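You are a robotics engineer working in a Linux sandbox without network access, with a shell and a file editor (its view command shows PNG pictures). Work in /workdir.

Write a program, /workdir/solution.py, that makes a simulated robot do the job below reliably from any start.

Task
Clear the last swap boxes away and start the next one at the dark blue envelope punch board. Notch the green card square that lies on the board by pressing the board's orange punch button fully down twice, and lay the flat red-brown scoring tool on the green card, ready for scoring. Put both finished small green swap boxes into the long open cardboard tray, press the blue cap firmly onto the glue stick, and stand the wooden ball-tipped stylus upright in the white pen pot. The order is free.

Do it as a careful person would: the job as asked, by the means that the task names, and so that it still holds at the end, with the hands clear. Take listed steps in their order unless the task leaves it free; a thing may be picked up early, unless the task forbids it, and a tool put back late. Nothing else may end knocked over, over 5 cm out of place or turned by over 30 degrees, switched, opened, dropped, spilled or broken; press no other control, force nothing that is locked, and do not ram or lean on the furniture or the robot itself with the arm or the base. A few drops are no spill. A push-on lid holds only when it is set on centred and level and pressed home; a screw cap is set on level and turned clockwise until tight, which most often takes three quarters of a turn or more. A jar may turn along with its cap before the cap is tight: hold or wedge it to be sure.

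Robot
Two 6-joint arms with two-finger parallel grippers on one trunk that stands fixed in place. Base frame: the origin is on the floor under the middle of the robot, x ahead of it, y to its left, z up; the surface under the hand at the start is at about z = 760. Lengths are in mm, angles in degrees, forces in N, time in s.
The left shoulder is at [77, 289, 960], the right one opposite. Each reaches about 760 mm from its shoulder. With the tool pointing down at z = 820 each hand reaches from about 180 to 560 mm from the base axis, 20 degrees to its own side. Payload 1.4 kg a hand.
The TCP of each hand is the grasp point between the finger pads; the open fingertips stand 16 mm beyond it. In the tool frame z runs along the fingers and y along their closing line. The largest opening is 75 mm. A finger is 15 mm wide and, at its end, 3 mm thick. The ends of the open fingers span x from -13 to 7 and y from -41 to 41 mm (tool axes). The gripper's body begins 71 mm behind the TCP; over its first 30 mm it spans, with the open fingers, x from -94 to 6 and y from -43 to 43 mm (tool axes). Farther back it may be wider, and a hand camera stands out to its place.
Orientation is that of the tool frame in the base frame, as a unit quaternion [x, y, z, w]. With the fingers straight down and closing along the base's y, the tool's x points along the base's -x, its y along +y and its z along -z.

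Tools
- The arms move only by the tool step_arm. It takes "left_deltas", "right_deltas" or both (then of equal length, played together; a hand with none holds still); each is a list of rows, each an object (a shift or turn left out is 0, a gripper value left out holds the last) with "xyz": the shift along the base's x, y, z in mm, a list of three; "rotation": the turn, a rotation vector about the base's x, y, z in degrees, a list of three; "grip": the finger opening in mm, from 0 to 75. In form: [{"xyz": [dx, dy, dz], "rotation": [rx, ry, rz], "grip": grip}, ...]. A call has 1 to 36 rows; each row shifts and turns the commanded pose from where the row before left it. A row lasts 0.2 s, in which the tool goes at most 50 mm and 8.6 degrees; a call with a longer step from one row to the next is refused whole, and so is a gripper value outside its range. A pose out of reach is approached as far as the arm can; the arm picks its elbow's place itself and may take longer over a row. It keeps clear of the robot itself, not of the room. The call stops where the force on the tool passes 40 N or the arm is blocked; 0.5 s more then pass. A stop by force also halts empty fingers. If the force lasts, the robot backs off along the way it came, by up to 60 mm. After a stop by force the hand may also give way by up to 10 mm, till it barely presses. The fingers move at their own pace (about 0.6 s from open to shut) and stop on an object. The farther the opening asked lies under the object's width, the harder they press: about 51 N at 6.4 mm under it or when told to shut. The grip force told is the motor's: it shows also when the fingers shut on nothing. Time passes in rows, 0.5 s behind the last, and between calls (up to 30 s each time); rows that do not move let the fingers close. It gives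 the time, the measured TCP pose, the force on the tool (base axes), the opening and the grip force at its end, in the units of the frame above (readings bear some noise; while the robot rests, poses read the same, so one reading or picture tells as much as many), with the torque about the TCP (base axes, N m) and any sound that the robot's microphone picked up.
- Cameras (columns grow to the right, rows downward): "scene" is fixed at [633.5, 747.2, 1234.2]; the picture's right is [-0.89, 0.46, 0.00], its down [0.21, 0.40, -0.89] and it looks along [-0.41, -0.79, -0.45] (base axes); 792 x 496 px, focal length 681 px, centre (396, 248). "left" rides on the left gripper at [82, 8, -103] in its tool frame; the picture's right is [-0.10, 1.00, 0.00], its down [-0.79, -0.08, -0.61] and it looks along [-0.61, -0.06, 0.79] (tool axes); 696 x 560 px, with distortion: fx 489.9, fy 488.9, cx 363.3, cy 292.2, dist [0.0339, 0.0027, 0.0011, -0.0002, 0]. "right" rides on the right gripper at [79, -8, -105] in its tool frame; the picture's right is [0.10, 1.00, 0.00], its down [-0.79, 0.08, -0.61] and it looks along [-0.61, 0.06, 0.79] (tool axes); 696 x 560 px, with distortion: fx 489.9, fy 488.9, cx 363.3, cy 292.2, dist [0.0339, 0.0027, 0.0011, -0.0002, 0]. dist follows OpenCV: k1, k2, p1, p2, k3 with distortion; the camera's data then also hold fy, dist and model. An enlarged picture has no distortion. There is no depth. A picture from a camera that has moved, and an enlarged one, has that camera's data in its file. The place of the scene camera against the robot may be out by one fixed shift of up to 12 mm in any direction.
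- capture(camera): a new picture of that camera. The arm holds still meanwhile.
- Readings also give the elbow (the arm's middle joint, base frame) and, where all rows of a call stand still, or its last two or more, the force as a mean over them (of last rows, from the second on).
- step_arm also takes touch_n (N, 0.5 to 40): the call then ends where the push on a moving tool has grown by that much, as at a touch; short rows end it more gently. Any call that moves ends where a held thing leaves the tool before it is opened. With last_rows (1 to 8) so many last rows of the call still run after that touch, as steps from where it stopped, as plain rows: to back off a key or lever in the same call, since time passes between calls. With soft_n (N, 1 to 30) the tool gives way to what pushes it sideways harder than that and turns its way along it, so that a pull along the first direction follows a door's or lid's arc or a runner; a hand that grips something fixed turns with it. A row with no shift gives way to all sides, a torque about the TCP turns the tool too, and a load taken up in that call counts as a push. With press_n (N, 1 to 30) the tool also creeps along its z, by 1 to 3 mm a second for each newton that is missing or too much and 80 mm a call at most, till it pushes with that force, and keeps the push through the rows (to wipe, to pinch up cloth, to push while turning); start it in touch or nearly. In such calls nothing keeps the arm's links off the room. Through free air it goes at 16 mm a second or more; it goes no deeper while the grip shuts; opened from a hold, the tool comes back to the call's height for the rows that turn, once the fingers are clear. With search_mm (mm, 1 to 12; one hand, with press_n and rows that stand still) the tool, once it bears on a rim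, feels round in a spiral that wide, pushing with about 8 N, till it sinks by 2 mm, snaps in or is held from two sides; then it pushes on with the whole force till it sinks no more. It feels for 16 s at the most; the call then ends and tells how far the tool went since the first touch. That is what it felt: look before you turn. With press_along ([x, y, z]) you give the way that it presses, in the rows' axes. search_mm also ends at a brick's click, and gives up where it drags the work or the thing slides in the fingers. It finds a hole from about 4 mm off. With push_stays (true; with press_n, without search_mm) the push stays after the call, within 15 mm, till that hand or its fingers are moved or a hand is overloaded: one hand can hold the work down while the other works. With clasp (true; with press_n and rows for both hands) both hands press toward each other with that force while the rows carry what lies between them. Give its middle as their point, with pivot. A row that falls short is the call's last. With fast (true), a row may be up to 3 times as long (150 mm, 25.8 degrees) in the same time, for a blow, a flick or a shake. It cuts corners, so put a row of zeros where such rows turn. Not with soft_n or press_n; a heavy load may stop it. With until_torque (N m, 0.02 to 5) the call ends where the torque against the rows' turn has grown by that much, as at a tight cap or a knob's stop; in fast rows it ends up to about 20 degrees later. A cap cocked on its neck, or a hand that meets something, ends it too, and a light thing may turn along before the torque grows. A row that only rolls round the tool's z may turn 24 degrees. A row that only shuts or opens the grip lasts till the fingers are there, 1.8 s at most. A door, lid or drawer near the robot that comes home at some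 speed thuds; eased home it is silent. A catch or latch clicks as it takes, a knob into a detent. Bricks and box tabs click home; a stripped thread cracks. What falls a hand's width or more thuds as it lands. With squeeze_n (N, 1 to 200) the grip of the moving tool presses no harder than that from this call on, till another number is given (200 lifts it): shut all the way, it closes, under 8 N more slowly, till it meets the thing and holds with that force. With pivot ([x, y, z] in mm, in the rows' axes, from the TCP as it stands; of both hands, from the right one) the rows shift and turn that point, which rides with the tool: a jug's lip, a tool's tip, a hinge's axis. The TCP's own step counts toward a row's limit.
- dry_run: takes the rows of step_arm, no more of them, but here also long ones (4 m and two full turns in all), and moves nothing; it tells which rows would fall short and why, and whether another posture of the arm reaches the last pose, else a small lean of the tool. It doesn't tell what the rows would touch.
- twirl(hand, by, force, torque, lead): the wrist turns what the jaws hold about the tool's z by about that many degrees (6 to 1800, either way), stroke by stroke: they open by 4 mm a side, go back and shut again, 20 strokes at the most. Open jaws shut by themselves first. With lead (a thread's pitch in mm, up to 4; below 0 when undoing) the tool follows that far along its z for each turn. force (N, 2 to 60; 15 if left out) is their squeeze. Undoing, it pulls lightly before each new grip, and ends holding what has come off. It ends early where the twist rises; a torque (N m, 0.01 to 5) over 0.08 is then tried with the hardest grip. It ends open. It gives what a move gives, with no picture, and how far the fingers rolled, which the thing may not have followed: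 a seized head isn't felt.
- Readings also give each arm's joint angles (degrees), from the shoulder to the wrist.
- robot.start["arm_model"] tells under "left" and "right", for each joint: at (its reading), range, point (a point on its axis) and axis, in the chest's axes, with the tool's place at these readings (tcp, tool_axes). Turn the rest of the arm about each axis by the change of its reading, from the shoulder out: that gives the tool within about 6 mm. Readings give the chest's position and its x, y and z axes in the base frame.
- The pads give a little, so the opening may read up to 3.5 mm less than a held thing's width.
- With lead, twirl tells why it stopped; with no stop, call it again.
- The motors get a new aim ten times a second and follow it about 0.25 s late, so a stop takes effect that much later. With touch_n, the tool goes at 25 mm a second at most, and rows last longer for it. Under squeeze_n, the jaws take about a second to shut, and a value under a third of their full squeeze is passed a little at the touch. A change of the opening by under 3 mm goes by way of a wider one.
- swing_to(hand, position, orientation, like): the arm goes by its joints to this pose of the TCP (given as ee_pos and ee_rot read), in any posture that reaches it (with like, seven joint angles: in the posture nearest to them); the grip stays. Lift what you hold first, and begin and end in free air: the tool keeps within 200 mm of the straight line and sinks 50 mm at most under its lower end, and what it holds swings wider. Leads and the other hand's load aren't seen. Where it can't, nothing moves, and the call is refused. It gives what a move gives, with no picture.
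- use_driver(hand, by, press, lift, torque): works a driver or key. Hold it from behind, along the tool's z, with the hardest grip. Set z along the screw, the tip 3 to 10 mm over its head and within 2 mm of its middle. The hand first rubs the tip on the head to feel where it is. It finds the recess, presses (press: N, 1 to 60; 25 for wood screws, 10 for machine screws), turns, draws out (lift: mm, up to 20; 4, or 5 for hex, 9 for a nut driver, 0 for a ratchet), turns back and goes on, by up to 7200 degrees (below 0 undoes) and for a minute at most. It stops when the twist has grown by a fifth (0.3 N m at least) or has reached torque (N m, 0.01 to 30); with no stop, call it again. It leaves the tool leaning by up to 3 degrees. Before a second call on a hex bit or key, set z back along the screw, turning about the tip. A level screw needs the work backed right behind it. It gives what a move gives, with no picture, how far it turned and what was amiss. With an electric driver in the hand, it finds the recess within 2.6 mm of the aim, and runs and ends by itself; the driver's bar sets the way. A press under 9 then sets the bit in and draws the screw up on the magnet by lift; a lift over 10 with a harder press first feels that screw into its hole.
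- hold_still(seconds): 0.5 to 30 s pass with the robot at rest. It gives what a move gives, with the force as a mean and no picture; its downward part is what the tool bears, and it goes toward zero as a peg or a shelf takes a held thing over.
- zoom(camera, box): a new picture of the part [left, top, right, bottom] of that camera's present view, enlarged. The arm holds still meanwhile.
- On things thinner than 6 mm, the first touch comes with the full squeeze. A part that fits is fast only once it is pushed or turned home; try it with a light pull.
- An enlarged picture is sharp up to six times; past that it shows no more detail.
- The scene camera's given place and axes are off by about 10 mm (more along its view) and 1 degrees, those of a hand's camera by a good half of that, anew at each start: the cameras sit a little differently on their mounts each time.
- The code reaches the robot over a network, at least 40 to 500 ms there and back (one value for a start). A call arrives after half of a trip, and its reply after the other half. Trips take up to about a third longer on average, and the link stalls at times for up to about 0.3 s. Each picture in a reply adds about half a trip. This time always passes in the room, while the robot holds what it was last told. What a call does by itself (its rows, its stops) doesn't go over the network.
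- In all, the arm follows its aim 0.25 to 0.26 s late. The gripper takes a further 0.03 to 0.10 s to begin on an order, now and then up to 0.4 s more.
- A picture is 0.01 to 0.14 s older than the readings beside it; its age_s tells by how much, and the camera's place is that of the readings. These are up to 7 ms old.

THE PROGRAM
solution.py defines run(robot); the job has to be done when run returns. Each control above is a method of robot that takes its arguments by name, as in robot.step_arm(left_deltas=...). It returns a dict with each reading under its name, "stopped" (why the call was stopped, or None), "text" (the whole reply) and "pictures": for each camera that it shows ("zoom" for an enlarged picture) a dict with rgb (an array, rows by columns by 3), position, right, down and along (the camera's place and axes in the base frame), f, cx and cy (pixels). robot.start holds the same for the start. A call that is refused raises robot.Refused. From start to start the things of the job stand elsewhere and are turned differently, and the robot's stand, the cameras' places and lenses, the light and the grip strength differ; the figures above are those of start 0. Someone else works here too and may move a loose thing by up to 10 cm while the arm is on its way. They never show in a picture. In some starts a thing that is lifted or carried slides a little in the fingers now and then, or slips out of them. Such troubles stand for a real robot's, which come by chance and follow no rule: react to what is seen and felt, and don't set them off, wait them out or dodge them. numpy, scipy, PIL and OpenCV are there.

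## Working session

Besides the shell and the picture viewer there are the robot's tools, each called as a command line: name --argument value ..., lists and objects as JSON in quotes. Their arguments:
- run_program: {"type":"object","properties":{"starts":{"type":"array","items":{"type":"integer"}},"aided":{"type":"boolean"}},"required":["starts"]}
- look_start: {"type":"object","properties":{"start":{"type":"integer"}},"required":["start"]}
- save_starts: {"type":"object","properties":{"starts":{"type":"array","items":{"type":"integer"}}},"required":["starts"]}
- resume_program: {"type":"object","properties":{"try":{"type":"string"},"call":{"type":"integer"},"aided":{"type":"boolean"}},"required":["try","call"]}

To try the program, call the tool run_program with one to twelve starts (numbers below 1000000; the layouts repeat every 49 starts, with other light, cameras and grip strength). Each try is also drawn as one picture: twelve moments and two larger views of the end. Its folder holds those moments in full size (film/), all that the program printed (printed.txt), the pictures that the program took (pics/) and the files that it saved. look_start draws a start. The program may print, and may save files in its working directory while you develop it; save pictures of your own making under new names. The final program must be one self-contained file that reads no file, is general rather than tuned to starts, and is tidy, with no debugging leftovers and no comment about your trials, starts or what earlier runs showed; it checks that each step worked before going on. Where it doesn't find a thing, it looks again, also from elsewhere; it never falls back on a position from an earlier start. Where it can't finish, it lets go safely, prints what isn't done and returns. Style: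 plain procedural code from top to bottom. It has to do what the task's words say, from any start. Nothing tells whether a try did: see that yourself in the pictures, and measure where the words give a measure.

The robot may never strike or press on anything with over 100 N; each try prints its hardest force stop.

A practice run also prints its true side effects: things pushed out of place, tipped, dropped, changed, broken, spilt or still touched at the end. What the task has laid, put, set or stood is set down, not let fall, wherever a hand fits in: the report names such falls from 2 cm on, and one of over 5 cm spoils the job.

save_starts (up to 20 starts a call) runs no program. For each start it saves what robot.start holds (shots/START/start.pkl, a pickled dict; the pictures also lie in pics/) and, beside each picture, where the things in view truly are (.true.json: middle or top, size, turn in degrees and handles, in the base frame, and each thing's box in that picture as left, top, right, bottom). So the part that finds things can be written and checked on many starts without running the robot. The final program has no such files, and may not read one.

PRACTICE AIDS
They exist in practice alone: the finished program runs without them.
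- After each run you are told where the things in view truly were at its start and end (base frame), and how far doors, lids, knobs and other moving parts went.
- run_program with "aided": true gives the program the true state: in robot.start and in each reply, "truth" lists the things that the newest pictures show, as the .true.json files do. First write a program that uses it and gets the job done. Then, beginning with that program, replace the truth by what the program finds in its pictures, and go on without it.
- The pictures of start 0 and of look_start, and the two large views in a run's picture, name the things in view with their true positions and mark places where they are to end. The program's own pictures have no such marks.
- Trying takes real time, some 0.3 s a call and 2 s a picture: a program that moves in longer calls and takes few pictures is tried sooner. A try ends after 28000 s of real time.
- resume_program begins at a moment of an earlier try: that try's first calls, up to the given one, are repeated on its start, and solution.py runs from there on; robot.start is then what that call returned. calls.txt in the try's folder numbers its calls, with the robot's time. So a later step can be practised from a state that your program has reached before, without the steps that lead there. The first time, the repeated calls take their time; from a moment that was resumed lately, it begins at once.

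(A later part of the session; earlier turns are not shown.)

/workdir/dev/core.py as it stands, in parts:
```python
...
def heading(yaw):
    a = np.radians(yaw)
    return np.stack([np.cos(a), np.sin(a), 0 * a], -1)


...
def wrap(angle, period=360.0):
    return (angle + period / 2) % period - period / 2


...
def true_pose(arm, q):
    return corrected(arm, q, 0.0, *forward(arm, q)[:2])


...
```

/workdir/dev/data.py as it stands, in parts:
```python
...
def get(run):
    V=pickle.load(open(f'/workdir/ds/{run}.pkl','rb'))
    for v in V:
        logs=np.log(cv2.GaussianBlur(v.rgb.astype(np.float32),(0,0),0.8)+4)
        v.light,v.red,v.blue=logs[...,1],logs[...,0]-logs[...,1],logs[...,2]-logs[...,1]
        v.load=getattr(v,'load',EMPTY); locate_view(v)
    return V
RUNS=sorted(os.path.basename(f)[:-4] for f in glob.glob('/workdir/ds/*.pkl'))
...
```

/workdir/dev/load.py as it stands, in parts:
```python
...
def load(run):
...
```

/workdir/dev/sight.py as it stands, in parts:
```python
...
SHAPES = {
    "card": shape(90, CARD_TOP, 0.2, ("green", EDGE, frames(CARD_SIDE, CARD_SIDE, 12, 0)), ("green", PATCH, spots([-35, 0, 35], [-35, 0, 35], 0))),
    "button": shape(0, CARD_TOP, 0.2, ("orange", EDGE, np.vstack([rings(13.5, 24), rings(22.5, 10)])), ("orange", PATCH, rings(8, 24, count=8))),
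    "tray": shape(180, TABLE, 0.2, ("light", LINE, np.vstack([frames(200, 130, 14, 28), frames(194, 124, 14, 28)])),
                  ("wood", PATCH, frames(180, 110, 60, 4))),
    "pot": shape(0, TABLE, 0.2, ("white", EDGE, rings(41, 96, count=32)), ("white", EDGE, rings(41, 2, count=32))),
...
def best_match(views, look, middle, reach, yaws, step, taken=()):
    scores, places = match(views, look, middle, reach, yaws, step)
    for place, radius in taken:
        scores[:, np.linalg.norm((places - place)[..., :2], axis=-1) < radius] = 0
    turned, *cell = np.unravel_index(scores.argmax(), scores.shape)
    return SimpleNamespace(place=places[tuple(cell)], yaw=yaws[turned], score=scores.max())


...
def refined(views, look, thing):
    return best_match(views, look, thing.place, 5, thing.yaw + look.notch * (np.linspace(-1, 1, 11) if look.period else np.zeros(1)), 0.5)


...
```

```bash
cd /workdir && sed -n 232,330p dev/core.py
```

```text
def off_stand(arm, q):
    """How far the hand is from where the robot halts it before its own stand."""
    places, axes = forward(arm, q)[:2]
    middles = places[:, None] + np.einsum("nij,bj->nbi", axes, STAND_BALLS[:, :3])
    return (np.linalg.norm(np.maximum(np.abs(middles) - STAND, 0), axis=-1) - STAND_BALLS[:, 3]).min(1)


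YAW, TILT, ROLL, ASIDE, OPENING, LIKING = range(3, 9)


def make_ways(place, yaw, tilt, roll, aside, opening, liking):
    """Ways to work at a thing, as rows: the TCP and attitude in its frame, a shift to the side, the opening, a liking."""
    return np.stack(np.broadcast_arrays(*np.moveaxis(place, -1, 0), yaw, tilt, roll, aside, opening, liking), -1)


def stance(thing, ways):
    place = placed(ways[..., :3] + ways[..., ASIDE, None] * heading(ways[..., YAW] + 90), thing)
    return place, attitude(thing.yaw + ways[..., YAW], ways[..., TILT], ways[..., ROLL])


def perch(place, axes, hover):
    """Above a place of work and drawn back from it, so that the hand camera has it in view."""
    return place + hover * UP - axes[..., 2] * [60, 60, 0]


def joint_room(arm, places, axes):
    """The joint readings for these poses, and how far they stay from the joints' ends and the robot's stand."""
    q, short = joints_for(arm, places, axes)
    spare = np.minimum(q - arm.limits[:, 0] - KEEP_OFF[0], arm.limits[:, 1] - q - KEEP_OFF[1]).min(1)
    return q, np.minimum(np.where(short < 0.5, 1.5 * spare, -1), 1.5 * off_stand(arm, q) + 1)


def rate(job, arm, name, ways, hover):
    """Score ways to work at a thing by the room that they leave the hand and the joints; -inf where one will not do."""
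    rows, back = np.unique(ways.reshape(-1, ways.shape[-1]).round(1), axis=0, return_inverse=True)
    places, axes = stance(job.things[name], rows)
    room, ease = np.minimum(clearance(job, arm, places, axes, rows[:, OPENING], name), 15), np.zeros(len(rows))
    for halts in (places + hover * UP, perch(places, axes, hover), places):
        live = np.flatnonzero(room > 1)
        if len(live):
            q, spare = joint_room(arm, halts[live], axes[live])
            room[live] = np.minimum(room[live], spare)
            ease[live] = -np.abs(q - [0, 0, 100, 0, 90, 0]) @ [0, 0, 0.03, 0, 0.05, 0.02]
    scores = np.where(room > 1, room + ease - np.abs(rows[:, TILT:OPENING]) @ [0.06, 0.5, 0.35] + rows[:, LIKING], -np.inf)
    return scores[back.ravel()].reshape(ways.shape[:-1])


# ---------------------------------------------------------------- moving

def send(job, arm, rows, **options):
    before, arm.parked = read_joints(job.now, arm.hand), False
    job.now = job.robot.step_arm(**{arm.hand + "_deltas": rows}, **options)
    arm.slack = np.clip(arm.slack + read_joints(job.now, arm.hand) - before, -BACKLASH, BACKLASH)
    job.heard += job.now["text"].partition("heard:")[2]
    return job.now["stopped"]


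def drive(job, arm, aims, grip=None, rest=0, **options):
    """Command a list of joint angles, and keep track of how far the command leads the arm."""
    places, axes = forward(arm, np.vstack([joints_now(job, arm) + arm.lead, aims]))[:2]
    rows = []
    for shift, spin in zip(np.diff(places, axis=0), rotvec(axes[1:] @ np.swapaxes(axes[:-1], 1, 2))):
        parts = int(max(np.linalg.norm(shift) / 45, np.linalg.norm(spin) / 8)) + 1
        rows += [{"xyz": (shift / parts).tolist(), "rotation": (spin / parts).tolist()} for _ in range(parts)]
    if grip is not None:
        rows[0]["grip"] = float(grip)
    rows += [{}] * rest
    for first in range(0, len(rows), 36):
        stopped = send(job, arm, rows[first:first + 36], **options)
        if stopped or "out of reach" in job.now["text"] or "commanded pose is now" in job.now["text"]:
            arm.lead = np.zeros(6)
            raise Trouble(stopped or "the arm fell short of its aim")
    arm.lead = aims[-1] - joints_now(job, arm)


def follow(job, arm, path, **options):
    """Drive freely through a list of joint readings, leading the command by what friction holds back.

    A lead that is left beyond what friction explains is an error of the reckoning, and is dropped.
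    """
    lags = [np.clip(arm.lead, -FRICTION, FRICTION)]
    for step in np.diff(np.vstack([joints_now(job, arm), path]), axis=0):
        lags.append(np.clip(lags[-1] + 2 * step, -FRICTION, FRICTION))
    drive(job, arm, path + lags[1:], **options)
    arm.lead = np.clip(arm.lead, -MOST_LEAD, MOST_LEAD)


def push(job, arm, shift, pace=5.0, **options):
    """Shift the commanded pose, whether or not the hand can follow."""
    aim = joints_now(job, arm) + arm.lead
    place, axes = forward(arm, aim)[:2]
    count = int(np.linalg.norm(shift) / pace) + 1
    places = place + np.arange(1, count + 1)[:, None] / count * shift
    drive(job, arm, inverse(arm, places, np.tile(axes, (count, 1, 1)), np.tile(aim, (count, 1)))[0], **options)


def bear(job, arm, force, rows=4, **options):
    """Command the joints as far beyond where they stand as it takes to press with this force."""
    q = joints_now(job, arm)
```

```bash
cd /workdir && cat dev/steps.py
```

```text
from core import *
from sight import *


# ---------------------------------------------------------------- ways to take things and to set them down

ROUND = np.arange(0, 360, 10.0)
AHEAD = np.array([1.0, 0.0, 0.0])
CAP_SEAT = 60.0
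SPARE = 16.0


def tips_at(along, yaw, tilt, roll, aside, width, gap, depth, liking=0.0):
    """Grips with the fingertips a gap above a thing's foot, and the pads, at that depth beyond the TCP, over its axis."""
    axes = attitude(yaw, tilt, roll)
    pads = apply(axes, np.array([-2.0, 0.0, depth])) * [1, 1, 0]
    place = np.outer(along, AHEAD) - pads + np.outer(gap + 0.7 + 2.4 * axes[:, 2, 0] + np.abs(axes[:, 2]) @ [10.6, 10.0, 16.0], UP)
    return make_ways(place, yaw, tilt, roll, aside, width + SPARE + 2 * np.abs(aside), liking)


def width_in(grips):
    """How wide the thing is between the fingers."""
    return grips[..., OPENING] - SPARE - 2 * np.abs(grips[..., ASIDE])


def box_grips():
    yaw, tilt = combinations(ROUND[::9], np.arange(0, 46, 3.0))
    return tips_at(0 * yaw, yaw, tilt, 0, 0, np.where(yaw % 180, 54, 36), 4, 9)


def cap_grips():
    return tips_at(*combinations(0, ROUND, np.arange(0, 49, 3.0)), 0, 0, 25.5, 9, 7)


def stylus_grips():
    along, yaw, tilt, *rest = combinations([-40, 0, 27], [0, 180], np.arange(-30, 19, 6.0), *[[-14, -7, 0, 7, 14]] * 2)
    return tips_at(along, yaw, tilt, *rest, 7, 0, 11, -3.0 * (along > 0) - 0.15 * np.maximum(tilt, 0))


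def tool_grips():
    along, *rest = combinations([-28, -5, 15], [0, 180], np.arange(-20, 21, 5.0), [-5, 0, 5], [-20, -10, 0, 10, 20])
    return tips_at(along, *rest, 18, 0, 13, -0.15 * np.abs(along + 5))


def laid(grips, spots, yaws):
    """For each grip, the ways to set the thing down as it lay, at any of the spots and turned by any of the yaws."""
    spot, yaw = combinations(np.arange(len(spots)), yaws)
    grips = grips[:, None]
    places = np.array(spots)[spot] + apply(turn(np.outer(yaw, UP)), grips[..., :3])
    return make_ways(places, (grips[..., YAW] + yaw) % 360, grips[..., TILT], grips[..., ROLL], 0, width_in(grips) + SPARE, 0)


def box_drops(job, name, grips):
    """Into either half of the tray, or into the half that the other box has left free."""
    tray, other = job.things["tray"], job.things.get("second box" if name == "first box" else "first box")
    sides = [-np.sign((other.place - tray.place) @ heading(tray.yaw))] if other and in_tray(job, other) else [-1, 1]
    return laid(grips, [(45 * side, 0, 4) for side in sides], ROUND)


def cap_drops(job, name, grips):
    return laid(grips, [CAP_SEAT * UP], ROUND)


def stylus_drops(job, name, grips):
    """With the free end near the middle of the pot's floor, and the held end leaning a little away from the hand."""
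    end = np.where(grips[:, :1] > 15, -1, 1)
    foot = apply(np.swapaxes(attitude(*grips[:, YAW:ASIDE].T), 1, 2), 54 * end * AHEAD + 4.5 * UP - grips[:, :3]) * [1, 0, 1]
    yaw, lean, gap = combinations(ROUND[::2], [10.0, 20.0], [2.0, 9.0, 15.0])
    forwards = end * np.cos(np.radians(grips[:, YAW, None]))
    tilt = grips[:, TILT, None] - (90 - lean) * forwards
    spot = np.outer(4 + gap, UP) + (0.5 * lean * forwards)[..., None] * heading(yaw)
    return make_ways(spot - apply(attitude(yaw, tilt), foot.round()[:, None]), yaw, tilt, 0, 0, 7 + SPARE, -0.3 * (lean + gap))


def toward_ruler(job):
    card = job.things["card"]
    return bearing(job.things["button"].place - card.place) - card.yaw


def tool_drops(job, name, grips):
    """Onto the card, more or less along the ruler that bears the button."""
    return laid(grips, [-4 * heading(toward_ruler(job))], toward_ruler(job) + np.r_[60:121:10, 240:301:10])


def board_drops(job, name, grips):
    """Onto the board beside the card, where either hand can take the thing anew."""
    ruler = toward_ruler(job)
    return laid(grips, [90 * heading(ruler + side) - 12 * heading(ruler) for side in (-90, 90)], ruler + np.r_[-40:41:20, 140:221:20])


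HANDLING = {
    "box": SimpleNamespace(grips=box_grips(), touch=0, squeeze=20, goal="tray", drops=box_drops, hover=HOVER,
                           load=[(0, 10, 33)]),
    "cap": SimpleNamespace(grips=cap_grips(), touch=0, squeeze=40, goal="stick", drops=cap_drops, hover=45,
                           load=[(0, 14, 19)]),
    "stylus": SimpleNamespace(grips=stylus_grips(), touch=5, squeeze=30, goal="pot", drops=stylus_drops, hover=115,
                              load=[(-50, 4, 6), (0, 4, 6), (50, 4, 6)]),
    "tool": SimpleNamespace(grips=tool_grips(), touch=5, squeeze=30, goal="card", drops=tool_drops, hover=HOVER,
                            load=[(-48, 3, 10), (0, 3, 10), (48, 3, 10)]),
}


def in_tray(job, thing):
    tray = job.things["tray"]
    return (np.abs((thing.place - tray.place) @ turn(tray.yaw * UP))[:2] < [90, 60]).all()


def best_grip(job, name):
    """The arm and grip that suit both where a thing lies and its goal, or else a halt on the board."""
    how = HANDLING[kind_of(name)]
    takes = [(arm, rate(job, arm, name, how.grips, HOVER)) for arm in job.arms.values()]
    best, plan = -np.inf, None
    for goal, drops, hover, detour in ((how.goal, how.drops, how.hover, 0), ("card", board_drops, HOVER, 22)):
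        for arm, scores in takes:
            good = np.argsort(-scores)[:min(400, np.isfinite(scores).sum())]
            if len(good):
                scores = scores[good] + rate(job, arm, goal, drops(job, name, how.grips[good]), hover).max(1) - detour
                if scores.max() > best:
                    best, grip = scores.max(), how.grips[good[scores.argmax()]]
                    plan = SimpleNamespace(name=name, arm=arm, grip=grip, goal=goal, drops=drops, hover=hover, score=best)
    if not plan:
        raise Trouble("no hand has room for the " + name)
    return plan


def best_way(job, arm, name, ways, hover):
    scores = rate(job, arm, name, ways, hover)
    if scores.max() == -np.inf:
        raise Trouble("the hand has no room at the " + name)
    return ways[scores.argmax()]


# ---------------------------------------------------------------- taking and setting down

def holds(job, plan):
    return -6 < job.now[plan.arm.hand + "_opening"] - width_in(plan.grip) < 4


def pick(job, name):
    """Take a thing and lift it; gives the plan for it."""
    how = HANDLING[kind_of(name)]
    for _ in range(4):
        locate(job, name), locate(job, how.goal), locate(job, "card"), locate(job, "button")
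        plan = best_grip(job, name)
        arm = take_turn(job, plan.arm)
        place, axes = stance(job.things[name], plan.grip)
        swing(job, arm, perch(place, axes, HOVER), axes, grip=plan.grip[OPENING], rest=1)
        if still_there(job, arm, name):
            break
    else:
        raise Trouble(f"the {name} does not stay in its place")
    place, axes = stance(job.things[name], plan.grip)
    line(job, arm, place + 28 * UP, axes, rest=1)
    left = sink(job, arm, place - how.touch * UP)
    note(job, arm, "at", name, left)
    if left > how.touch + 5:
        raise Trouble(f"the fingers met something on their way down to the {name}")
    if how.touch:
        bear(job, arm, -2 * UP, rows=2)
    if how.touch and plan.grip[ROLL]:
        set_grip(job, arm, width_in(plan.grip) + 6)
        sink(job, arm, place - (how.touch + 2) * UP, step=3.0)
        bear(job, arm, -2 * UP, rows=2)
    set_grip(job, arm, 0, squeeze_n=how.squeeze)
    note(job, arm, "shut", name, plan.grip)
    if not holds(job, plan):
        raise Trouble("the fingers missed the " + name)
    plan.origin, plan.pose, job.held = job.things.pop(name), hand_pose(job, arm), plan
    place, axes = plan.pose
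    plan.foot = (plan.origin.place - place) @ axes * [1, 0, 1]
    plan.grip = np.r_[-attitude(*plan.grip[YAW:ASIDE]) @ plan.foot, plan.grip[YAW:]]
    arm.load = np.array([(*(placed(x * AHEAD + z * UP, plan.origin) - place) @ axes * [1, 0, 1], radius) for x, z, radius in how.load])
    lift(job, arm, HOVER)
    return plan


def bring(job, plan):
    """Carry the held thing over its goal, looking whether that is still there; gives the hand's pose to set it down."""
    for _ in range(4):
        arm = take_turn(job, plan.arm)
        if plan.goal == "pot":
            look_at(job, arm, locate(job, "pot").place + 50 * UP, 300)
            if not still_there(job, arm, "pot"):
                continue
        way = best_way(job, arm, plan.goal, plan.drops(job, plan.name, plan.grip[None])[0], plan.hover)
        place, axes = stance(job.things[plan.goal], way)
        if plan.goal == "pot":
            swing(job, arm, place + plan.hover * UP, axes, rest=1)
            snap(job, arm)
            break
        swing(job, arm, perch(place, axes, plan.hover), axes, rest=1)
        if still_there(job, arm, plan.goal):
            break
    else:
        raise Trouble(f"the {plan.goal} does not stay in its place")
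    if not holds(job, plan):
        raise Trouble(f"the {plan.name} has slipped out")
    place, axes = stance(job.things[plan.goal], way)
    line(job, arm, place + plan.hover * UP, axes)
    return place, axes


def release(job, plan):
    """Open the fingers, note where the thing has been left, and draw the hand back."""
    arm = plan.arm
    place, axes = hand_pose(job, arm)
    set_grip(job, arm, width_in(plan.grip) + SPARE)
    job.held, arm.load = None, EMPTY
    if plan.goal != "pot":
        yaw = bearing(axes @ plan.pose[1].T @ heading(plan.origin.yaw))
        job.things[plan.name] = SimpleNamespace(place=place + axes @ plan.foot, yaw=yaw)
    lift(job, arm, 45, pace=12)
    line(job, arm, perch(place, axes, HOVER), rest=1)


def set_down(job, plan, place, axes):
    line(job, plan.arm, place + 14 * UP, axes, rest=1)
    left = sink(job, plan.arm, place + 0.5 * HANDLING[kind_of(plan.name)].touch * UP)
    note(job, plan.arm, "down", left)
    if left > 14:
        raise Trouble(f"the {plan.name} met something on its way down")
    if plan.goal == "pot":
        job.done.add(plan.name)
    release(job, plan)
    if plan.goal == "pot":
        look_at(job, plan.arm, job.things["pot"].place + 50 * UP, 300)
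    else:
        still_there(job, plan.arm, plan.name)


def move_thing(job, name):
    plan = pick(job, name)
    set_down(job, plan, *bring(job, plan))


# ---------------------------------------------------------------- the cap

CAP_RADIUS, NECK_RADIUS = 12.6, 10.3


def watch_from_the_side(job, holder, target):
    """Bring the other hand to where its camera sees a target across the holder's line of sight."""
    arm = other_arm(job, holder)
    places, axes, _, _, _, far = stations(job, arm, target, np.arange(230, 420, 30.0), 16.0)
    sights = (target - places - axes @ arm.eye) / far[:, None]
    across = np.abs(sights @ hand_pose(job, holder)[1][:, 1])
    best = np.argmax(across - 0.001 * far)
    swing(job, arm, places[best], axes[best], rest=1, grip=75)
    note(job, arm, "side", across[best], far[best], sights[best])


def upright_axis(views, middle, radius, heights):
    """Where an upright cylinder near that middle stands, from its outline at these heights in two pictures."""
    for reach in (6.0, 2.0):
        steps, normals, offsets = np.arange(-reach, reach, 0.05), [], []
        for view in views:
            across, edges = heading(bearing(middle - view.place) + 90), 1.0
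            for side in (-radius, radius):
                strip = sample(view.rgb, project(view, middle + (side + steps[:, None]) * across + heights[:, None, None] * UP))
                rise = np.gradient(cv2.GaussianBlur(np.log(strip + 10), (0, 0), 2), axis=1)
                edges *= 0.002 + cv2.GaussianBlur(np.linalg.norm(rise, axis=2), (0, 0), 2 * reach).mean(0)
            normals.append(across)
            offsets.append(steps[np.argmax(edges)])
        middle = middle + np.linalg.solve([*normals, UP], [*offsets, 0])
    return middle


def cap_offset(job, plan):
    """How far the stick's neck stands beside the held cap, from an enlarged picture of each hand."""
    place, axes = hand_pose(job, plan.arm)
    cap, stick = place + axes @ plan.foot, job.things["stick"]
    views = [enlarged(job, arm, (cap + stick.place + 72 * UP) / 2, 30.0) for arm in job.arms.values()]
    cap = upright_axis(views, cap, CAP_RADIUS, np.linspace(1.5, 6, 20))
    stick.place = upright_axis(views, stick.place, NECK_RADIUS, np.linspace(64, 74, 40))
    note(job, plan.arm, "cap in hand", (cap - place) @ axes, plan.foot, "cap", cap, "stick", stick.place)
    return (stick.place - cap) * [1, 1, 0]


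def fit_cap(job, name):
    """Lower the cap over the stick's neck, aiming anew where it lands on the rim, and press it till it snaps home."""
    plan = pick(job, name)
    arm, (seat, axes) = plan.arm, bring(job, plan)
    if plan.goal != "stick":
        return set_down(job, plan, seat, axes)
    watch_from_the_side(job, arm, job.things["stick"].place + 80 * UP)
    job.heard = ""
    for _ in range(12):
        line(job, arm, seat + 36 * UP, axes, pace=10, rest=1)
        offset = cap_offset(job, plan)
        seat[:2] = (hand_pose(job, arm)[0] + offset)[:2]
        if np.linalg.norm(offset) < 5:
            sink(job, arm, seat + 23 * UP)
            note(job, arm, "aim", hand_pose(job, arm)[0] - seat)
            push(job, arm, (seat[2] + 7 - hand_pose(job, arm)[0][2]) * UP, pace=3, rest=1)
            note(job, arm, "peck", hand_pose(job, arm)[0] - seat)
            if hand_pose(job, arm)[0][2] < seat[2] + 13.5:
                break
        line(job, arm, seat + 46 * UP, axes, pace=12)
    else:
        raise Trouble("the cap does not go over the stick's neck")
    sink(job, arm, seat + UP)
    for force in (4, 8, 12, 15, 18, 21, 24, 27, 30):
        if "snap" in job.heard:
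            break
        bear(job, arm, 0.5 * (seat - hand_pose(job, arm)[0]) * [1, 1, 0] - force * UP, rest=2)
        note(job, arm, "press", force, hand_pose(job, arm)[0] - seat)
    if "snap" not in job.heard and hand_pose(job, arm)[0][2] > seat[2] + 2:
        raise Trouble("the cap does not snap home")
    job.done.add(name)
    bear(job, arm, -UP)
    note(job, arm, "eased", hand_pose(job, arm)[0] - seat)
    release(job, plan)
    job.things["stick"].place[:2] = job.things[name].place[:2]
    still_there(job, arm, name)


# ---------------------------------------------------------------- the button

def press_button(job, name):
    """Press the button once, harder each time till it clicks home, and let it come up again."""
    ways = tips_at(*combinations(0, ROUND, 21), 0, 0, -SPARE, 24, 16)
    for _ in range(4):
        arm = take_turn(job, min(job.arms.values(), key=lambda arm: np.linalg.norm(locate(job, name).place - arm.points[0])))
        way = best_way(job, arm, name, ways, HOVER)
        place, axes = stance(job.things[name], way)
        swing(job, arm, perch(place, axes, HOVER), axes, grip=0, rest=1, squeeze_n=200)
        if still_there(job, arm, name):
            break
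    else:
        raise Trouble("the button does not stay in its place")
    place, axes = stance(job.things[name], way)
    along = attitude(bearing(place - arm.points[0]), 18.0)[:, 2]
    line(job, arm, place + 14 * UP, axes, rest=1)
    sink(job, arm, place - 8 * UP)
    note(job, arm, "on button")
    job.heard = ""
    for force in (28, 41, 28, 45, 28, 49):
        try:
            bear(job, arm, force * along, rows=4 if force < 30 else 2, rest=4)
        except Trouble:
            pass
        pressed = "click" in job.heard
        note(job, arm, "press", force)
        if pressed:
            break
    job.presses += pressed
    bear(job, arm, 0 * along)
    line(job, arm, place + 30 * UP, axes)
    if not pressed:
        raise Trouble("the button did not click")


# ---------------------------------------------------------------- the job

CHORES = {"button": (press_button, "the card is not notched twice"),
          "first box": (move_thing, "a swap box is not in the tray"),
          "second box": (move_thing, "a swap box is not in the tray"),
          "cap": (fit_cap, "the cap is not on the glue stick"),
          "stylus": (move_thing, "the stylus is not in the pen pot"),
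          "tool": (move_thing, "the scoring tool is not on the card")}


def is_done(job, name):
    thing, kind = job.things.get(name), kind_of(name)
    if kind == "button":
        return job.presses >= 2
    if kind == "stylus":
        return name in job.done and not thing
    goal = job.things.get(HANDLING[kind].goal)
    if not thing or not goal:
        return False
    if kind == "box":
        return in_tray(job, thing)
    return np.linalg.norm((thing.place - goal.place)[:2]) < 25 and (kind == "tool" or name in job.done)


def recover(job):
    """After a step has failed: put a held thing back where it was, and lift the hand clear."""
    arm, plan = job.busy, job.held
    if plan and not holds(job, plan):
        job.held, arm.load = None, EMPTY
    elif plan:
        arm = take_turn(job, plan.arm)
        lift(job, arm, 50)
        swing(job, arm, plan.pose[0] + HOVER * UP, plan.pose[1])
        plan.goal = None
        return set_down(job, plan, *plan.pose)
    if hand_pose(job, arm)[0][2] < TABLE + 110:
        lift(job, arm, 50, grip=min(75, job.now[arm.hand + "_opening"] + 10))


def attempt(job, step, *arguments):
    """Whether a step goes through."""
    try:
        step(job, *arguments)
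    except (Trouble, job.robot.Refused) as trouble:
        print(f"{step.__name__.replace('_', ' ')}: {trouble}")
        note(job, job.busy, "TROUBLE", arguments, trouble)
        return False
    return True


def work(job, name):
    for _ in range(5):
        if is_done(job, name):
            return
        if not attempt(job, CHORES[name][0], name):
            any(attempt(job, recover) for _ in range(3))
```

```bash
cd /workdir && cat dev/sight_c4.py dev/aided.py solution.py dev/data.py dev/t_stock.py dev/t_plan.py dev/t_match.py dev/truth.py; ls ds runs
```

```text
from core import *

# ---------------------------------------------------------------- looking for things

NAMES = ("card", "button", "tray", "pot", "stick", "cap", "first box", "second box", "tool", "stylus")
SURVEY = ((185, 0), (230, 55), (370, 35), (510, 25), (370, -15))


def find(job, views, name, near=None, reach=0):
    import aided
    return aided.find(job, views, name, near, reach)


def find_clutter(job, views):
    import aided
    return aided.clutter(job, views)


def look_at(job, arm, target, distance, twist=0.0):
    """A picture of a target from above, from about that distance and turned by about that twist."""
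    places, axes, _, yaw, tilt, far = stations(job, arm, target, distance + np.arange(-90, 31, 30), 16.0)
    best = np.argmin(np.abs(yaw - twist) + np.abs(tilt + 5) + 0.3 * np.abs(far - distance))
    swing(job, arm, places[best], axes[best], rest=1, **({} if arm.load.size else {"grip": 75}))
    return snap(job, arm)


def survey(job, twist=0.0):
    """Look over the whole table with both hands, and note what is found."""
    views = []
    for arm in sorted(job.arms.values(), key=lambda arm: arm is not job.busy):
        take_turn(job, arm)
        for radius, inward in SURVEY:
            target = arm.points[0] * [1, 1, 0] + radius * heading(-np.sign(arm.points[0][1]) * inward) + TABLE * UP
            views.append(look_at(job, arm, target, 390, twist))
    job.things = {}
    for name in NAMES:
        thing = find(job, views, name)
        if thing and not (job.held and job.held.name == name):
            job.things[name] = thing
    job.clutter = find_clutter(job, views)


def locate(job, name):
    """Make sure that a thing's place is known."""
    for twist in (0.0, 40.0, -40.0):
        if name not in job.things:
            survey(job, twist)
    if name not in job.things:
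        raise Trouble(f"the {name} cannot be found")
    return job.things[name]


def still_there(job, arm, name):
    """Whether a thing shows, from where the hand is, about where it was; if not, it is looked for."""
    old = locate(job, name)
    thing = find(job, [snap(job, arm)], name, old, 15)
    if thing:
        job.things[name] = thing
        return True
    for twist in (0.0, 60.0, -60.0):
        thing = find(job, [look_at(job, arm, old.place, 360, twist)], name, old, 130)
        if thing:
            job.things[name] = thing
            return False
    del job.things[name]
    locate(job, name)
    return False
import sys,pickle,os,traceback
import core,sight,steps
from steps import *
from lib import Log
np.set_printoptions(precision=1,suppress=True,linewidth=200)
TN={'orange punch button':'button','cardboard tray':'tray','glue stick':'stick','glue stick cap':'cap','scoring tool':'tool','ball stylus':'stylus','pen pot':'pot','card square':'card','swap box':'box'}
def truths(truth):
    out=[]
    for t in truth:
        if 'centre' not in t or t['name'] not in TN or (t['name']=='card square' and t['centre'][2]<766): continue
        n=TN[t['name']]; p=np.array(t['centre']); p[2]={'button':768.7,'card':768.7}.get(n) or t['foot_top_z'][0]
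        out.append((n,SimpleNamespace(place=p,yaw=t.get('yaw',0) if n not in('stick','cap','pot','button') else 0.,t=t)))
    return out
def last_truth(job,count):
    T=[r['truth'] for n,k,r in job.robot.log if n=='capture' and k['camera']!='scene'][-count:]
    return [t for tr in T for t in tr]
def find(job,views,name,near,reach):
    c=[t for n,t in truths(last_truth(job,len(views))) if n==kind_of(name)]
    for t in c: t.place=t.place+job.shift
    if name=='stylus': c=[t for t in c if t.t['size'][2]<30 and t.t['foot_top_z'][1]<800]
    if 'box' in name:
        o=job.things.get('second box' if name=='first box' else 'first box')
        c=[t for t in c if not o or np.linalg.norm((t.place-o.place)[:2])>25]
    if near: c=[t for t in c if np.linalg.norm((t.place-near.place)[:2])<reach]
    if not c: print('   not seen',name,near and near.place,reach,file=job.out); return None
    t=c[-1]
    if near and kind_of(name) in('box','tray'): t.yaw=near.yaw+wrap(t.yaw-near.yaw,180)
    if near and kind_of(name)=='card': t.yaw=near.yaw+wrap(t.yaw-near.yaw,90)
    if near and np.linalg.norm(t.place-near.place)>3: print('   moved',name,near.place,t.place,near.yaw,t.yaw,file=job.out)
    return t
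def clutter(job,views):
    for t in last_truth(job,len(views)):
        if t['name']=='circle punch': return [(t['centre'][0]+dx,t['centre'][1]+dy,25,822) for dx in (-30,0,30) for dy in (0,-109)]
    return []
def watch(job):
    """print whatever has changed place, by the scene camera's truth"""
    r=job.robot.r.capture(camera='scene'); new={}
    for t in r['truth']:
        if 'centre' in t: new.setdefault(t['name'],[]).append((*t['centre'],t.get('yaw',0),t.get('tilt',0)))
    for n,l in new.items():
        for p in l:
            old=job.seen.get(n,[])
            if old and len(old)>=len(l) and min(np.abs(np.subtract(p[:3],o[:3])).max() for o in old)>3 and not (job.held and TN.get(n)==kind_of(job.held.name)):
                print('   CHANGE %.0f'%job.now['time'],n,old,'->',p,'hand',hand_pose(job,job.busy)[0],file=job.out)
        if len(l)>=len(job.seen.get(n,[])): job.seen[n]=l
def make(robot):
    rb=Log(robot); job=SimpleNamespace(robot=rb,now=rb.start,things={},clutter=[(400,0,1000,860)],held=None,done=set(),presses=0,seen={},heard='')
    job.out=open('out.txt','w',buffering=1)
    return job
def begin(robot,state=None):
    job=make(robot); rb=job.robot
    if state:
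        vars(job).update(pickle.load(open(state,'rb')))
        for a in job.arms.values(): a.parked=getattr(a,'parked',False)
        job.now=rb.hold_still(seconds=0.5); return job
    A=job.arms={h:make_arm(rb.start,h) for h in HANDS}; job.busy=A['left']
    c=[t for n,t in truths(rb.start['truth']) if n=='card'][0].place; S=[]
    for h in ('right','left'):
        arm=take_turn(job,A[h]); seen=[]
        for p,ax in card_stations(job,arm,c):
            swing(job,arm,p,ax,rest=1); v=snap(job,arm); k=card_corners(v)
            if k is not None: seen.append((v,k))
        S.append(seen)
    card,res=calibrate(S); print(card,res,[len(s) for s in S],[(a.offsets,a.mount,a.foot) for a in A.values()],file=job.out)
    job.shift=np.r_[card[:2]-c[:2],0]
    return job
def keep(job,tag):
    pickle.dump({k:v for k,v in vars(job).items() if k not in('robot','now','out')},open(f'state_{tag}.pkl','wb')); print('STATE',tag,'calls',len(job.robot.log)-1,file=job.out)
import sys; sys.path.insert(0,'/workdir/dev')
from aided import *
def run(robot):
    job=begin(robot)
    try:
        survey(job); keep(job,'survey')
        for name in CHORES:
            work(job,name); print('==',name,is_done(job,name),file=job.out); keep(job,kind_of(name))
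        survey(job); print({n:bool(is_done(job,n)) for n in CHORES},file=job.out)
        park(job,job.busy)
    except Exception:
        traceback.print_exc(file=job.out)
    finally:
        pickle.dump((job.arms,job.shift),open('arms.pkl','wb')); job.robot.save()
import sys; sys.path.insert(0,'/workdir/dev')
from load import *
import aided, os
def dataset(run):
    """calibrated views of a run, each with .things = truth in the calibrated frame"""
    run=glob.glob(f'/workdir/runs/{run}')[0]
    L,A,V=load(run); arms,shift=pickle.load(open(run+'/arms.pkl','rb'))
    for h in HANDS: A[h].offsets,A[h].mount,A[h].foot=arms[h].offsets,arms[h].mount,arms[h].foot
    V=[v for v in V if not v.zoom]
    for v in V:
        locate_view(v); v.things=aided.truths(v.truth or [])
        for n,t in v.things: t.place=t.place+shift
    return V
def mosaic(views,z,step=1.0,box=(50,-650,750,650),img=lambda v:v.rgb):
    xs=np.arange(box[2],box[0],-step); ys=np.arange(box[3],box[1],-step)
    P=np.stack(np.broadcast_arrays(xs[:,None],ys[None],z*1.0),-1); S=0;W=0
    for v in views:
        px=project(v,P); w=sample(v.free,px); w=w*w
        im=sample(img(v),px); S=S+im*(w[...,None] if im.ndim==3 else w); W=W+w
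    return S/np.maximum(W,1e-3)[...,None] if S.ndim==3 else S/np.maximum(W,1e-3),W
def get(run):
    V=pickle.load(open(f'/workdir/ds/{run}.pkl','rb'))
    for v in V:
        logs=np.log(cv2.GaussianBlur(v.rgb.astype(np.float32),(0,0),0.8)+4)
        v.light,v.red,v.blue=logs[...,1],logs[...,0]-logs[...,1],logs[...,2]-logs[...,1]
        v.load=getattr(v,'load',EMPTY); locate_view(v)
    return V
RUNS=sorted(os.path.basename(f)[:-4] for f in glob.glob('/workdir/ds/*.pkl'))
def crop(v,t,z,half,step=0.5):
    xs=np.arange(-half[0],half[0]+1e-3,step); ys=np.arange(half[1],-half[1]-1e-3,-step)
    P=placed(np.stack(np.broadcast_arrays(xs[None],ys[:,None],z*1.0),-1),t); px=project(v,P)
    return sample(v.rgb,px),sample(v.free,px)
import sys; sys.path.insert(0,'/workdir/dev')
from data import *
from sight import *
import sight,time
for l in SHAPES.values(): l.least=0.01
for run in RUNS[int(sys.argv[1])::int(sys.argv[2])]:
    A=get(run)
    for V in (A[18:28],A[-10:]):
        job=SimpleNamespace(held=None); t0=time.time(); out=[]
        SHAPES['cap'].least=0.3
        take_stock(job,V)
        for n,f in job.things.items():
            T=[t for v in V for m,t in v.things if m==kind_of(n)]
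            t=min(T,key=lambda x:np.linalg.norm(x.place-f.place)) if T else None
            e=np.linalg.norm((f.place-t.place)[:2]) if t else 999; dz=f.place[2]-t.place[2] if t else 0; dy=wrap(f.yaw-t.yaw,SHAPES[kind_of(n)].period or 1e-9) if t else 0
            out.append('%s %.2f'%(n[:3],f.score)+(' e%.0f'%e)*int(e>5)+(' dz%.0f'%dz)*int(abs(dz)>1)+(' dy%.0f'%dy)*int(abs(dy)>3))
        print(run[2:].replace('_start','_'),*out,'inpot %.2f'%stylus_in_pot(V,job.things['pot']),len(job.clutter),'%.0fs'%(time.time()-t0),sep='|')
import os,sys,pickle,time; sys.path.insert(0,'/workdir/dev')
from steps import *
from truth import things
from aided import truths
rng=np.random.default_rng(int(sys.argv[1]))
for s in map(int,sys.argv[2:]) if sys.argv[2:] else range(39):
    st=pickle.load(open(f'/workdir/shots/{s}/start.pkl','rb')); job=SimpleNamespace(arms={h:make_arm(st,h) for h in HANDS})
    job.things={}; job.clutter=[]
    for n,t in sorted(truths(things(s)),key=lambda x:-x[1].place[1]): job.things[('second box' if 'first box' in job.things else 'first box') if n=='box' else n]=t
    for t in things(s):
        if t['name']=='circle punch' and 'centre' in t: job.clutter=[(t['centre'][0]+dx,t['centre'][1]+dy,25,822) for dx in (-30,0,30) for dy in (0,-109)]
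    for a in job.arms.values(): set_errors(a,rng.normal(size=18)*SPREAD)
    out=[]; t0=time.time()
    for n in os.environ.get('N','first box,second box,cap,stylus,tool').split(','):
        try:
            P=best_grip(job,n); arm,g=P.arm,P.grip
            d=best_way(job,arm,P.goal,P.drops(job,n,g[None])[0],P.hover); sc=rate(job,arm,n,g,HOVER)
            if P.drops is board_drops or sc<float(os.environ.get('B',99)): out.append('RELAY '*(P.drops is board_drops)+'%s %s x%3d y%4d t%3d r%3d a%3d %3.0f >y%4d t%3d %3.0f'%(n[:3],arm.hand[0],g[0],wrap(g[3]+job.things[n].yaw),g[4],g[5],g[6],sc,wrap(d[3]+job.things[P.goal].yaw),d[4],rate(job,arm,P.goal,d,P.hover)))
            if 'box' in n: job.things[n].place=placed(np.array([45*np.sign(d[0]),0,4]),job.things['tray'])
        except (Trouble,KeyError) as e: out.append('%s FAIL %s'%(n[:3],e))
    if out: print(s,*out,'%.0fs'%(time.time()-t0),sep='|')
import sys; sys.path.insert(0,'/workdir/dev')
from data import *
from sight import *
import time
names=sys.argv[1].split(',')
for run in RUNS[int(sys.argv[2])::int(sys.argv[3])]:
    V=get(run)[18:28]; out=[]
    for n in names:
        T=[t for v in V for m,t in v.things if m==n]
        if not T: continue
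        t=T[0]; look=SHAPES[n]; t0=time.time()
        dy=np.degrees(5/look.radius); yaws=np.arange(0,look.period or 1,dy)
        sc,pl=match(V,look,np.array([430,0,t.place[2]]),(260,620),yaws,2.0); b=sc.max(0)
        near=np.min([np.linalg.norm((pl-x.place)[...,:2],axis=-1) for x in T],0)
        i=np.unravel_index(np.where(near<6,b,0).argmax(),b.shape); j=np.unravel_index(np.where(near>{'tray':45,'tool':70,'card':80}.get(n,16),b,0).argmax(),b.shape)
        t=min(T,key=lambda x:np.linalg.norm(x.place-pl[i]))
        y=yaws[sc[:,i[0],i[1]].argmax()]
        f=best_match(V,look,pl[i],4,y+(np.linspace(-dy,dy,9) if look.period else np.zeros(1)),0.5)
        flip=sc[np.abs(wrap(yaws-t.yaw))>90][:,near<16].max() if look.period==360 else 0
        out.append(('flip%.2f '%flip)*int(flip>0)+'%s %.2f/%.2f@(%d,%d) f%.2f e(%.1f %.1f %.0f) %.0fs'%(n,b[i],b[j],*(pl[j]-t.place)[:2],f.score,*(f.place-t.place)[:2],wrap(f.yaw-t.yaw,look.period or 1e-9),time.time()-t0))
    print(run[2:].replace('_start','_'),*out,sep=' | ')
import json,glob,pickle,numpy as np
def things(s):
    out=[]
    for c in ['scene','left','right']:
        for t in json.load(open(f'/workdir/shots/{s}/pics/000_{c}.true.json'))['things']:
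            t2={k:v for k,v in t.items() if k!='box'}
            if t2 not in out: out.append(t2)
    return out
if __name__=='__main__':
  from collections import defaultdict
  D=defaultdict(list)
  for s in range(39):
    for t in things(s):
        if 'centre' in t: D[t['name']].append((s,t))
  for n,l in D.items():
    print(n,len(l))
    if n in ('swap box','glue stick','glue stick cap','scoring tool','ball stylus','pen pot','envelope punch board','cardboard tray','orange punch button'):
        print('   ', ' | '.join(f"{s}:{int(t['centre'][0])},{int(t['centre'][1])},{int(t['centre'][2])} {int(t.get('yaw',0))}" for s,t in l))
        print('   sizes', set(tuple(t.get('size',[])) for s,t in l))
ds:
026_start1.pkl
026_start3.pkl
029_start27.pkl
029_start28.pkl
029_start31.pkl
029_start33.pkl
029_start38.pkl
029_start6.pkl
030_start14.pkl
030_start21.pkl
030_start27.pkl
030_start33.pkl
030_start34.pkl
030_start4.pkl
030_start9.pkl

runs:
002_start1
004_start0
005_start2
006_start2
007_start11
007_start4
007_start5
007_start8
008_start34
009_start34
010_start34
011_start34
012_start34
013_start34
014_start34
015_start34
016_start34
017_start34
018_start34
019_start34
020_start34
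021_start34
022_start34
023_start34
024_start34
025_start34
026_start1
026_start3
027_start1
028_start1
029_start27
029_start28
029_start31
029_start33
029_start38
029_start6
030_start14
030_start21
030_start27
030_start31
030_start33
030_start34
030_start4
030_start9
```

```bash
cd /workdir && sed -n 326,362p dev/core.py; cat dev/lib.py dev/load.py
```

```text
def bear(job, arm, force, rows=4, **options):
    """Command the joints as far beyond where they stand as it takes to press with this force."""
    q = joints_now(job, arm)
    tcp, _, points, axes = forward(arm, q)
    lead = np.degrees(np.cross(axes, tcp - points) @ force / 1000 / STIFFNESS)
    drive(job, arm, q + np.linspace(arm.lead, lead, rows + 1)[1:], **options)


def set_grip(job, arm, opening, **options):
    aim = joints_now(job, arm) + arm.lead
    stopped = send(job, arm, [{"grip": float(opening)}, {}], **options)
    arm.lead = np.zeros(6) if stopped else aim - joints_now(job, arm)
    if stopped:
        raise Trouble(stopped)


def eased(count):
    """Shares of a way for count rows, with a gentle start and end."""
    speed = np.minimum(1, np.minimum(np.arange(1, count + 1), np.arange(count, 0, -1)) / 2.5)
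    return np.cumsum(speed)[:, None] / speed.sum()


def row_count(length, pace):
    return int(np.ceil(length / pace + 1.6)) if length > 0.4 * pace else 1


def paced(arm, path, pace=32.0):
    """A path of joint readings, cut into rows of a length that the arm can follow."""
    places, axes = forward(arm, path)[:2]
    steps = np.maximum(np.linalg.norm(np.diff(places, axis=0), axis=1),
                       5 * np.linalg.norm(rotvec(axes[1:] @ np.swapaxes(axes[:-1], 1, 2)), axis=1))
    way = np.r_[0, np.cumsum(steps + 1e-6)]
    shares = eased(row_count(way[-1], pace))[:, 0]
    return np.column_stack([np.interp(shares * way[-1], way, angles) for angles in path.T])

import numpy as np, pickle, os
from scipy.spatial.transform import Rotation as R
np.set_printoptions(precision=2,suppress=True,linewidth=200)
DOWN=np.diag([-1.,1,-1])
def tool_rot(yaw,tilt=0,roll=0):
    return R.from_euler('ZYX',[yaw,-tilt,roll],degrees=True).as_matrix()@DOWN
class Log:
    def __init__(s,robot):
        s.r=robot; s.start=robot.start; s.last=robot.start; s.log=[('start',{},robot.start)]; s.Refused=robot.Refused
    def __getattr__(s,n):
        def f(**k):
            r=getattr(s.r,n)(**k); s.log.append((n,k,r))
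            if 'time' in r: s.last=r
            else: r['readings']={a:b for a,b in s.last.items() if a not in('pictures','truth','arm_model')}
            return r
        return f
    def save(s): pickle.dump(s.log,open('log.pkl','wb'))
def pose(r,h): return np.array(r[h+'_ee_pos']),R.from_quat(r[h+'_ee_rot']).as_matrix()
def rows(dp,rv,step=30,turn=6,grip=None):
    n=int(max(1,np.ceil(np.linalg.norm(dp)/step),np.ceil(np.linalg.norm(rv)/turn)))
    out=[{'xyz':list(map(float,np.array(dp)/n)),'rotation':list(map(float,np.array(rv)/n))} for i in range(n)]
    if grip is not None: out[0]['grip']=grip
    return out
def move(rb,h,p,Rt=None,grip=None,step=30,hold=1,**k):
    p0,R0=pose(rb.last,h)
    rv=np.zeros(3) if Rt is None else R.from_matrix(Rt@R0.T).as_rotvec(degrees=True)
    return rb.step_arm(**{h+'_deltas':rows(np.array(p)-p0,rv,step,grip=grip)+[{}]*hold},**k)
J=[0,1,3,4,5,6]
def fk(m,q,chest=np.array([0,0,960.]),full=False):
    T=np.eye(3); t=np.zeros(3); pts=[]; ax=[]
    for j in J:
        a=np.array(m['axis'][j]); a=a/np.linalg.norm(a); c=np.array(m['point'][j])
        pts.append(T@c+t+chest); ax.append(T@a)
        Q=R.from_rotvec(a*(q[j]-m['at'][j]),degrees=True).as_matrix()
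        t=t+T@(c-Q@c); T=T@Q
    Rt=T@R.from_matrix(np.array(m['tool_axes']).T).as_matrix()
    p=T@np.array(m['tcp'])+t+chest
    return (p,Rt,np.array(pts),np.array(ax)) if full else (p,Rt)
def ik(m,p,Rt,q0):
    q=np.array(q0,float)
    for i in range(30):
        p0,R0,pts,ax=fk(m,q,full=True)
        e=np.r_[p-p0,R.from_matrix(Rt@R0.T).as_rotvec()*200]
        if np.linalg.norm(e)<1e-3: break
        Jm=np.vstack([np.cross(ax,p0-pts).T,ax.T*200])
        q[J]+=np.clip(np.degrees(np.linalg.solve(Jm.T@Jm+np.eye(6),Jm.T@e)),-20,20)
    return q
import sys; sys.path.insert(0,'/workdir/dev')
import core, pickle, glob
from core import *
np.set_printoptions(precision=2,suppress=True,linewidth=200)
def load(run):
    L=pickle.load(open(run+'/log.pkl','rb')); st=L[0][2]
    A={h:make_arm(st,h) for h in HANDS}; V=[]; last=st
    for i,(n,k,r) in enumerate(L):
        if 'time' in r:
            for h in HANDS: A[h].slack=np.clip(A[h].slack+read_joints(r,h)-read_joints(last,h),-BACKLASH,BACKLASH)
            last=r
        for c in r['pictures']:
            h=k['camera'] if c=='zoom' else c
            if h in HANDS: v=make_view(r['pictures'][c],A[h],last); v.rd=last; v.call=i; v.zoom=c=='zoom'; v.truth=r.get('truth'); V.append(v)
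    return L,A,V
def calibrated(run,most=8):
    L,A,V=load(run)
    S=[[(v,e) for v in V if v.arm.hand==h and v.opening>73 and not v.zoom for e in [card_corners(v)] if e is not None][:most] for h in HANDS]
    S=[s for s in S if s]
    card,res=calibrate(S)
    for v in V: locate_view(v)
    return L,A,V,card,res,S
```

View /workdir/start0/pics/000_scene.png

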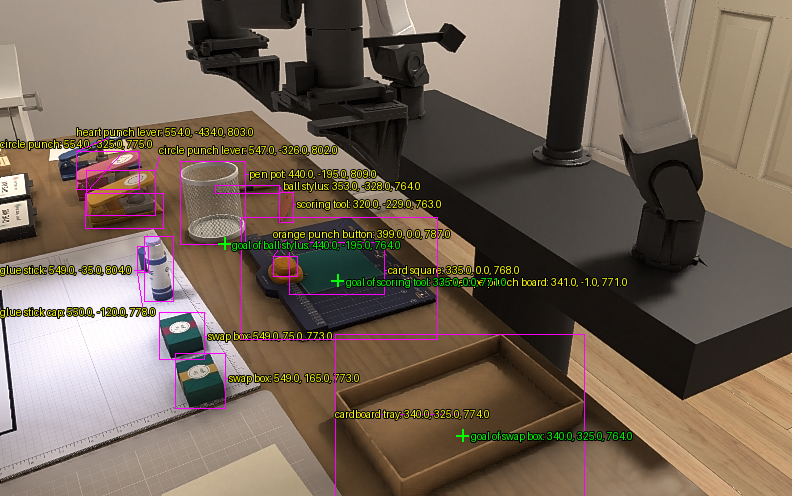

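```bash
cd /workdir && cat > dev/t_perch.py <<'EOF'
import sys; sys.path.insert(0,'/workdir/dev')
from data import *
from sight import *
import time,collections
rng=np.random.default_rng(0)
R=collections.defaultdict(list)
for run in RUNS[int(sys.argv[1])::int(sys.argv[2])]:
    A=get(run)
    for i,v in enumerate(A):
        if i<28 or i>=len(A)-10 or not v.things: continue
        p,ax=true_pose(v.arm,v.q); aim=p+ax[:,2]*[60,60,0]
        c=[(np.linalg.norm((t.place-aim)[:2]),n,t) for n,t in v.things if t.place[2]<p[2]-32]
        for d,n,t in c:
            if d>{'tray':70,'stylus':45,'tool':40}.get(n,22): continue
            look=SHAPES[n]
            old=SimpleNamespace(place=t.place+np.r_[rng.normal(size=2)*2,0],yaw=t.yaw+rng.normal()*2)
            yaws=old.yaw+look.notch*(np.arange(-2,3) if look.period else np.zeros(1))
            f=best_match([v],look,old.place,16,yaws,2.0); s=f.score; f=refined([v],look,f)
            # false: shifted by 65..100
            fs=[]
            for k in range(4):
                o=t.place+rng.uniform(40,100)*heading(rng.uniform(0,360)); g=best_match([v],look,o,16,yaws,2.0)
                if min(np.linalg.norm((g.place-x.place)[:2]) for m,x in v.things if m==n)>15: fs.append(g.score)
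            R[n+('*' if v.opening<60 and abs(v.opening)>3 and n in('tray','stick','card') else '')].append((s,f.score,*(f.place-t.place)[:2],wrap(f.yaw-t.yaw,look.period or 1e-9),max(fs+[0]),run,i))
pickle.dump(dict(R),open(f'/tmp/perch{sys.argv[1]}.pkl','wb'))
EOF
(python dev/t_perch.py 0 2 & python dev/t_perch.py 1 2; wait) && cat > dev/t_perch2.py <<'EOF'
import pickle,numpy as np,collections
np.set_printoptions(precision=2,suppress=True,linewidth=200)
R=collections.defaultdict(list)
for k in (0,1):
    for n,l in pickle.load(open(f'/tmp/perch{k}.pkl','rb')).items(): R[n]+=l
for n,l in R.items():
    a=np.array([x[:6] for x in l],float)
    print(n,len(l),'score pct',np.percentile(a[:,0],[0,10,50,100]),'err rms',np.sqrt((a[:,2:5]**2).mean(0)),'max',np.abs(a[:,2:5]).max(0),'false',np.percentile(a[:,5],[50,90,100]))
    print('    worst',[(round(float(x[0]),2),x[6][2:],x[7],round(float(np.hypot(x[2],x[3])),1)) for x in sorted(l)[:5]])
EOF
python dev/t_perch2.py
```

```text
button 28 score pct [0.57 0.66 0.67 0.68] err rms [1.16 2.11 0.  ] max [3.43 5.02 0.  ] false [0.   0.12 0.36]
    worst [(0.57, '9_start27', 29, 6.1), (0.64, '9_start6', 29, 2.0), (0.65, '9_start28', 29, 2.7), (0.66, '9_start33', 29, 2.0), (0.66, '0_start4', 29, 2.1)]
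box 55 score pct [0.63 0.66 0.69 0.74] err rms [1.59 1.95 0.81] max [4.16 3.82 1.68] false [0.08 0.22 0.38]
    worst [(0.63, '0_start27', 35, 0.9), (0.65, '9_start27', 35, 1.5), (0.65, '9_start33', 35, 2.8), (0.66, '0_start4', 35, 4.0), (0.66, '6_start3', 37, 3.8)]
tray* 34 score pct [0.2  0.22 0.29 0.52] err rms [4.95 4.3  1.6 ] max [15.25 12.25  5.32] false [0.21 0.28 0.33]
    worst [(0.2, '0_start33', 31, 3.0), (0.2, '0_start14', 31, 5.4), (0.21, '9_start38', 31, 3.8), (0.22, '9_start6', 31, 1.8), (0.22, '0_start9', 35, 4.3)]
tray 20 score pct [0.28 0.3  0.36 0.61] err rms [2.67 2.63 0.77] max [5.84 4.19 2.  ] false [0.3  0.32 0.41]
    worst [(0.28, '0_start4', 32, 4.5), (0.28, '9_start6', 32, 3.2), (0.3, '0_start21', 32, 1.9), (0.3, '6_start1', 32, 3.9), (0.31, '0_start27', 32, 5.1)]
cap 42 score pct [0.18 0.71 0.75 0.78] err rms [2.67 2.72 0.  ] max [11.49  9.92  0.  ] false [0.23 0.36 0.43]
    worst [(0.18, '6_start1', 49, 15.2), (0.41, '6_start3', 49, 8.3), (0.68, '9_start28', 38, 1.9), (0.68, '6_start3', 51, 0.6), (0.71, '9_start28', 36, 4.2)]
stick* 39 score pct [0.   0.   0.37 0.7 ] err rms [6.12 4.78 0.  ] max [22.06 16.71  0.  ] false [0.05 0.32 0.45]
    worst [(0.0, '0_start27', 37, 2.7), (0.0, '6_start1', 47, 13.4), (0.0, '0_start9', 37, 3.9), (0.0, '6_start1', 42, 3.8), (0.0, '6_start1', 41, 16.3)]
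stylus 49 score pct [0.   0.   0.15 0.85] err rms [8.62 6.87 7.98] max [17.83 19.38 18.42] false [0.01 0.13 0.27]
    worst [(0.0, '9_start6', 42, 19.5), (0.0, '6_start1', 53, 15.8), (0.0, '9_start27', 52, 17.5), (0.0, '0_start21', 45, 22.4), (0.0, '0_start9', 42, 20.0)]
pot 3 score pct [0.37 0.37 0.37 0.38] err rms [0.58 1.26 0.  ] max [0.77 1.48 0.  ] false [0.08 0.11 0.12]
    worst [(0.37, '6_start1', 54, 1.2), (0.37, '6_start1', 52, 1.4), (0.38, '6_start1', 51, 1.5)]
tool 31 score pct [0.62 0.81 0.86 0.91] err rms [1.79 1.55 0.45] max [4.3  3.15 0.94] false [0.37 0.63 0.67]
    worst [(0.62, '9_start27', 54, 2.1), (0.65, '0_start27', 44, 2.5), (0.76, '0_start9', 47, 1.9), (0.81, '0_start27', 46, 0.2), (0.83, '9_start33', 44, 4.3)]
card* 26 score pct [0.46 0.5  0.61 0.77] err rms [0.53 0.99 0.57] max [1.05 2.43 1.16] false [0.24 0.3  0.33]
    worst [(0.46, '0_start27', 46, 0.3), (0.49, '9_start33', 45, 0.4), (0.5, '0_start27', 45, 0.7), (0.5, '9_start33', 46, 0.9), (0.52, '9_start27', 55, 0.9)]
```

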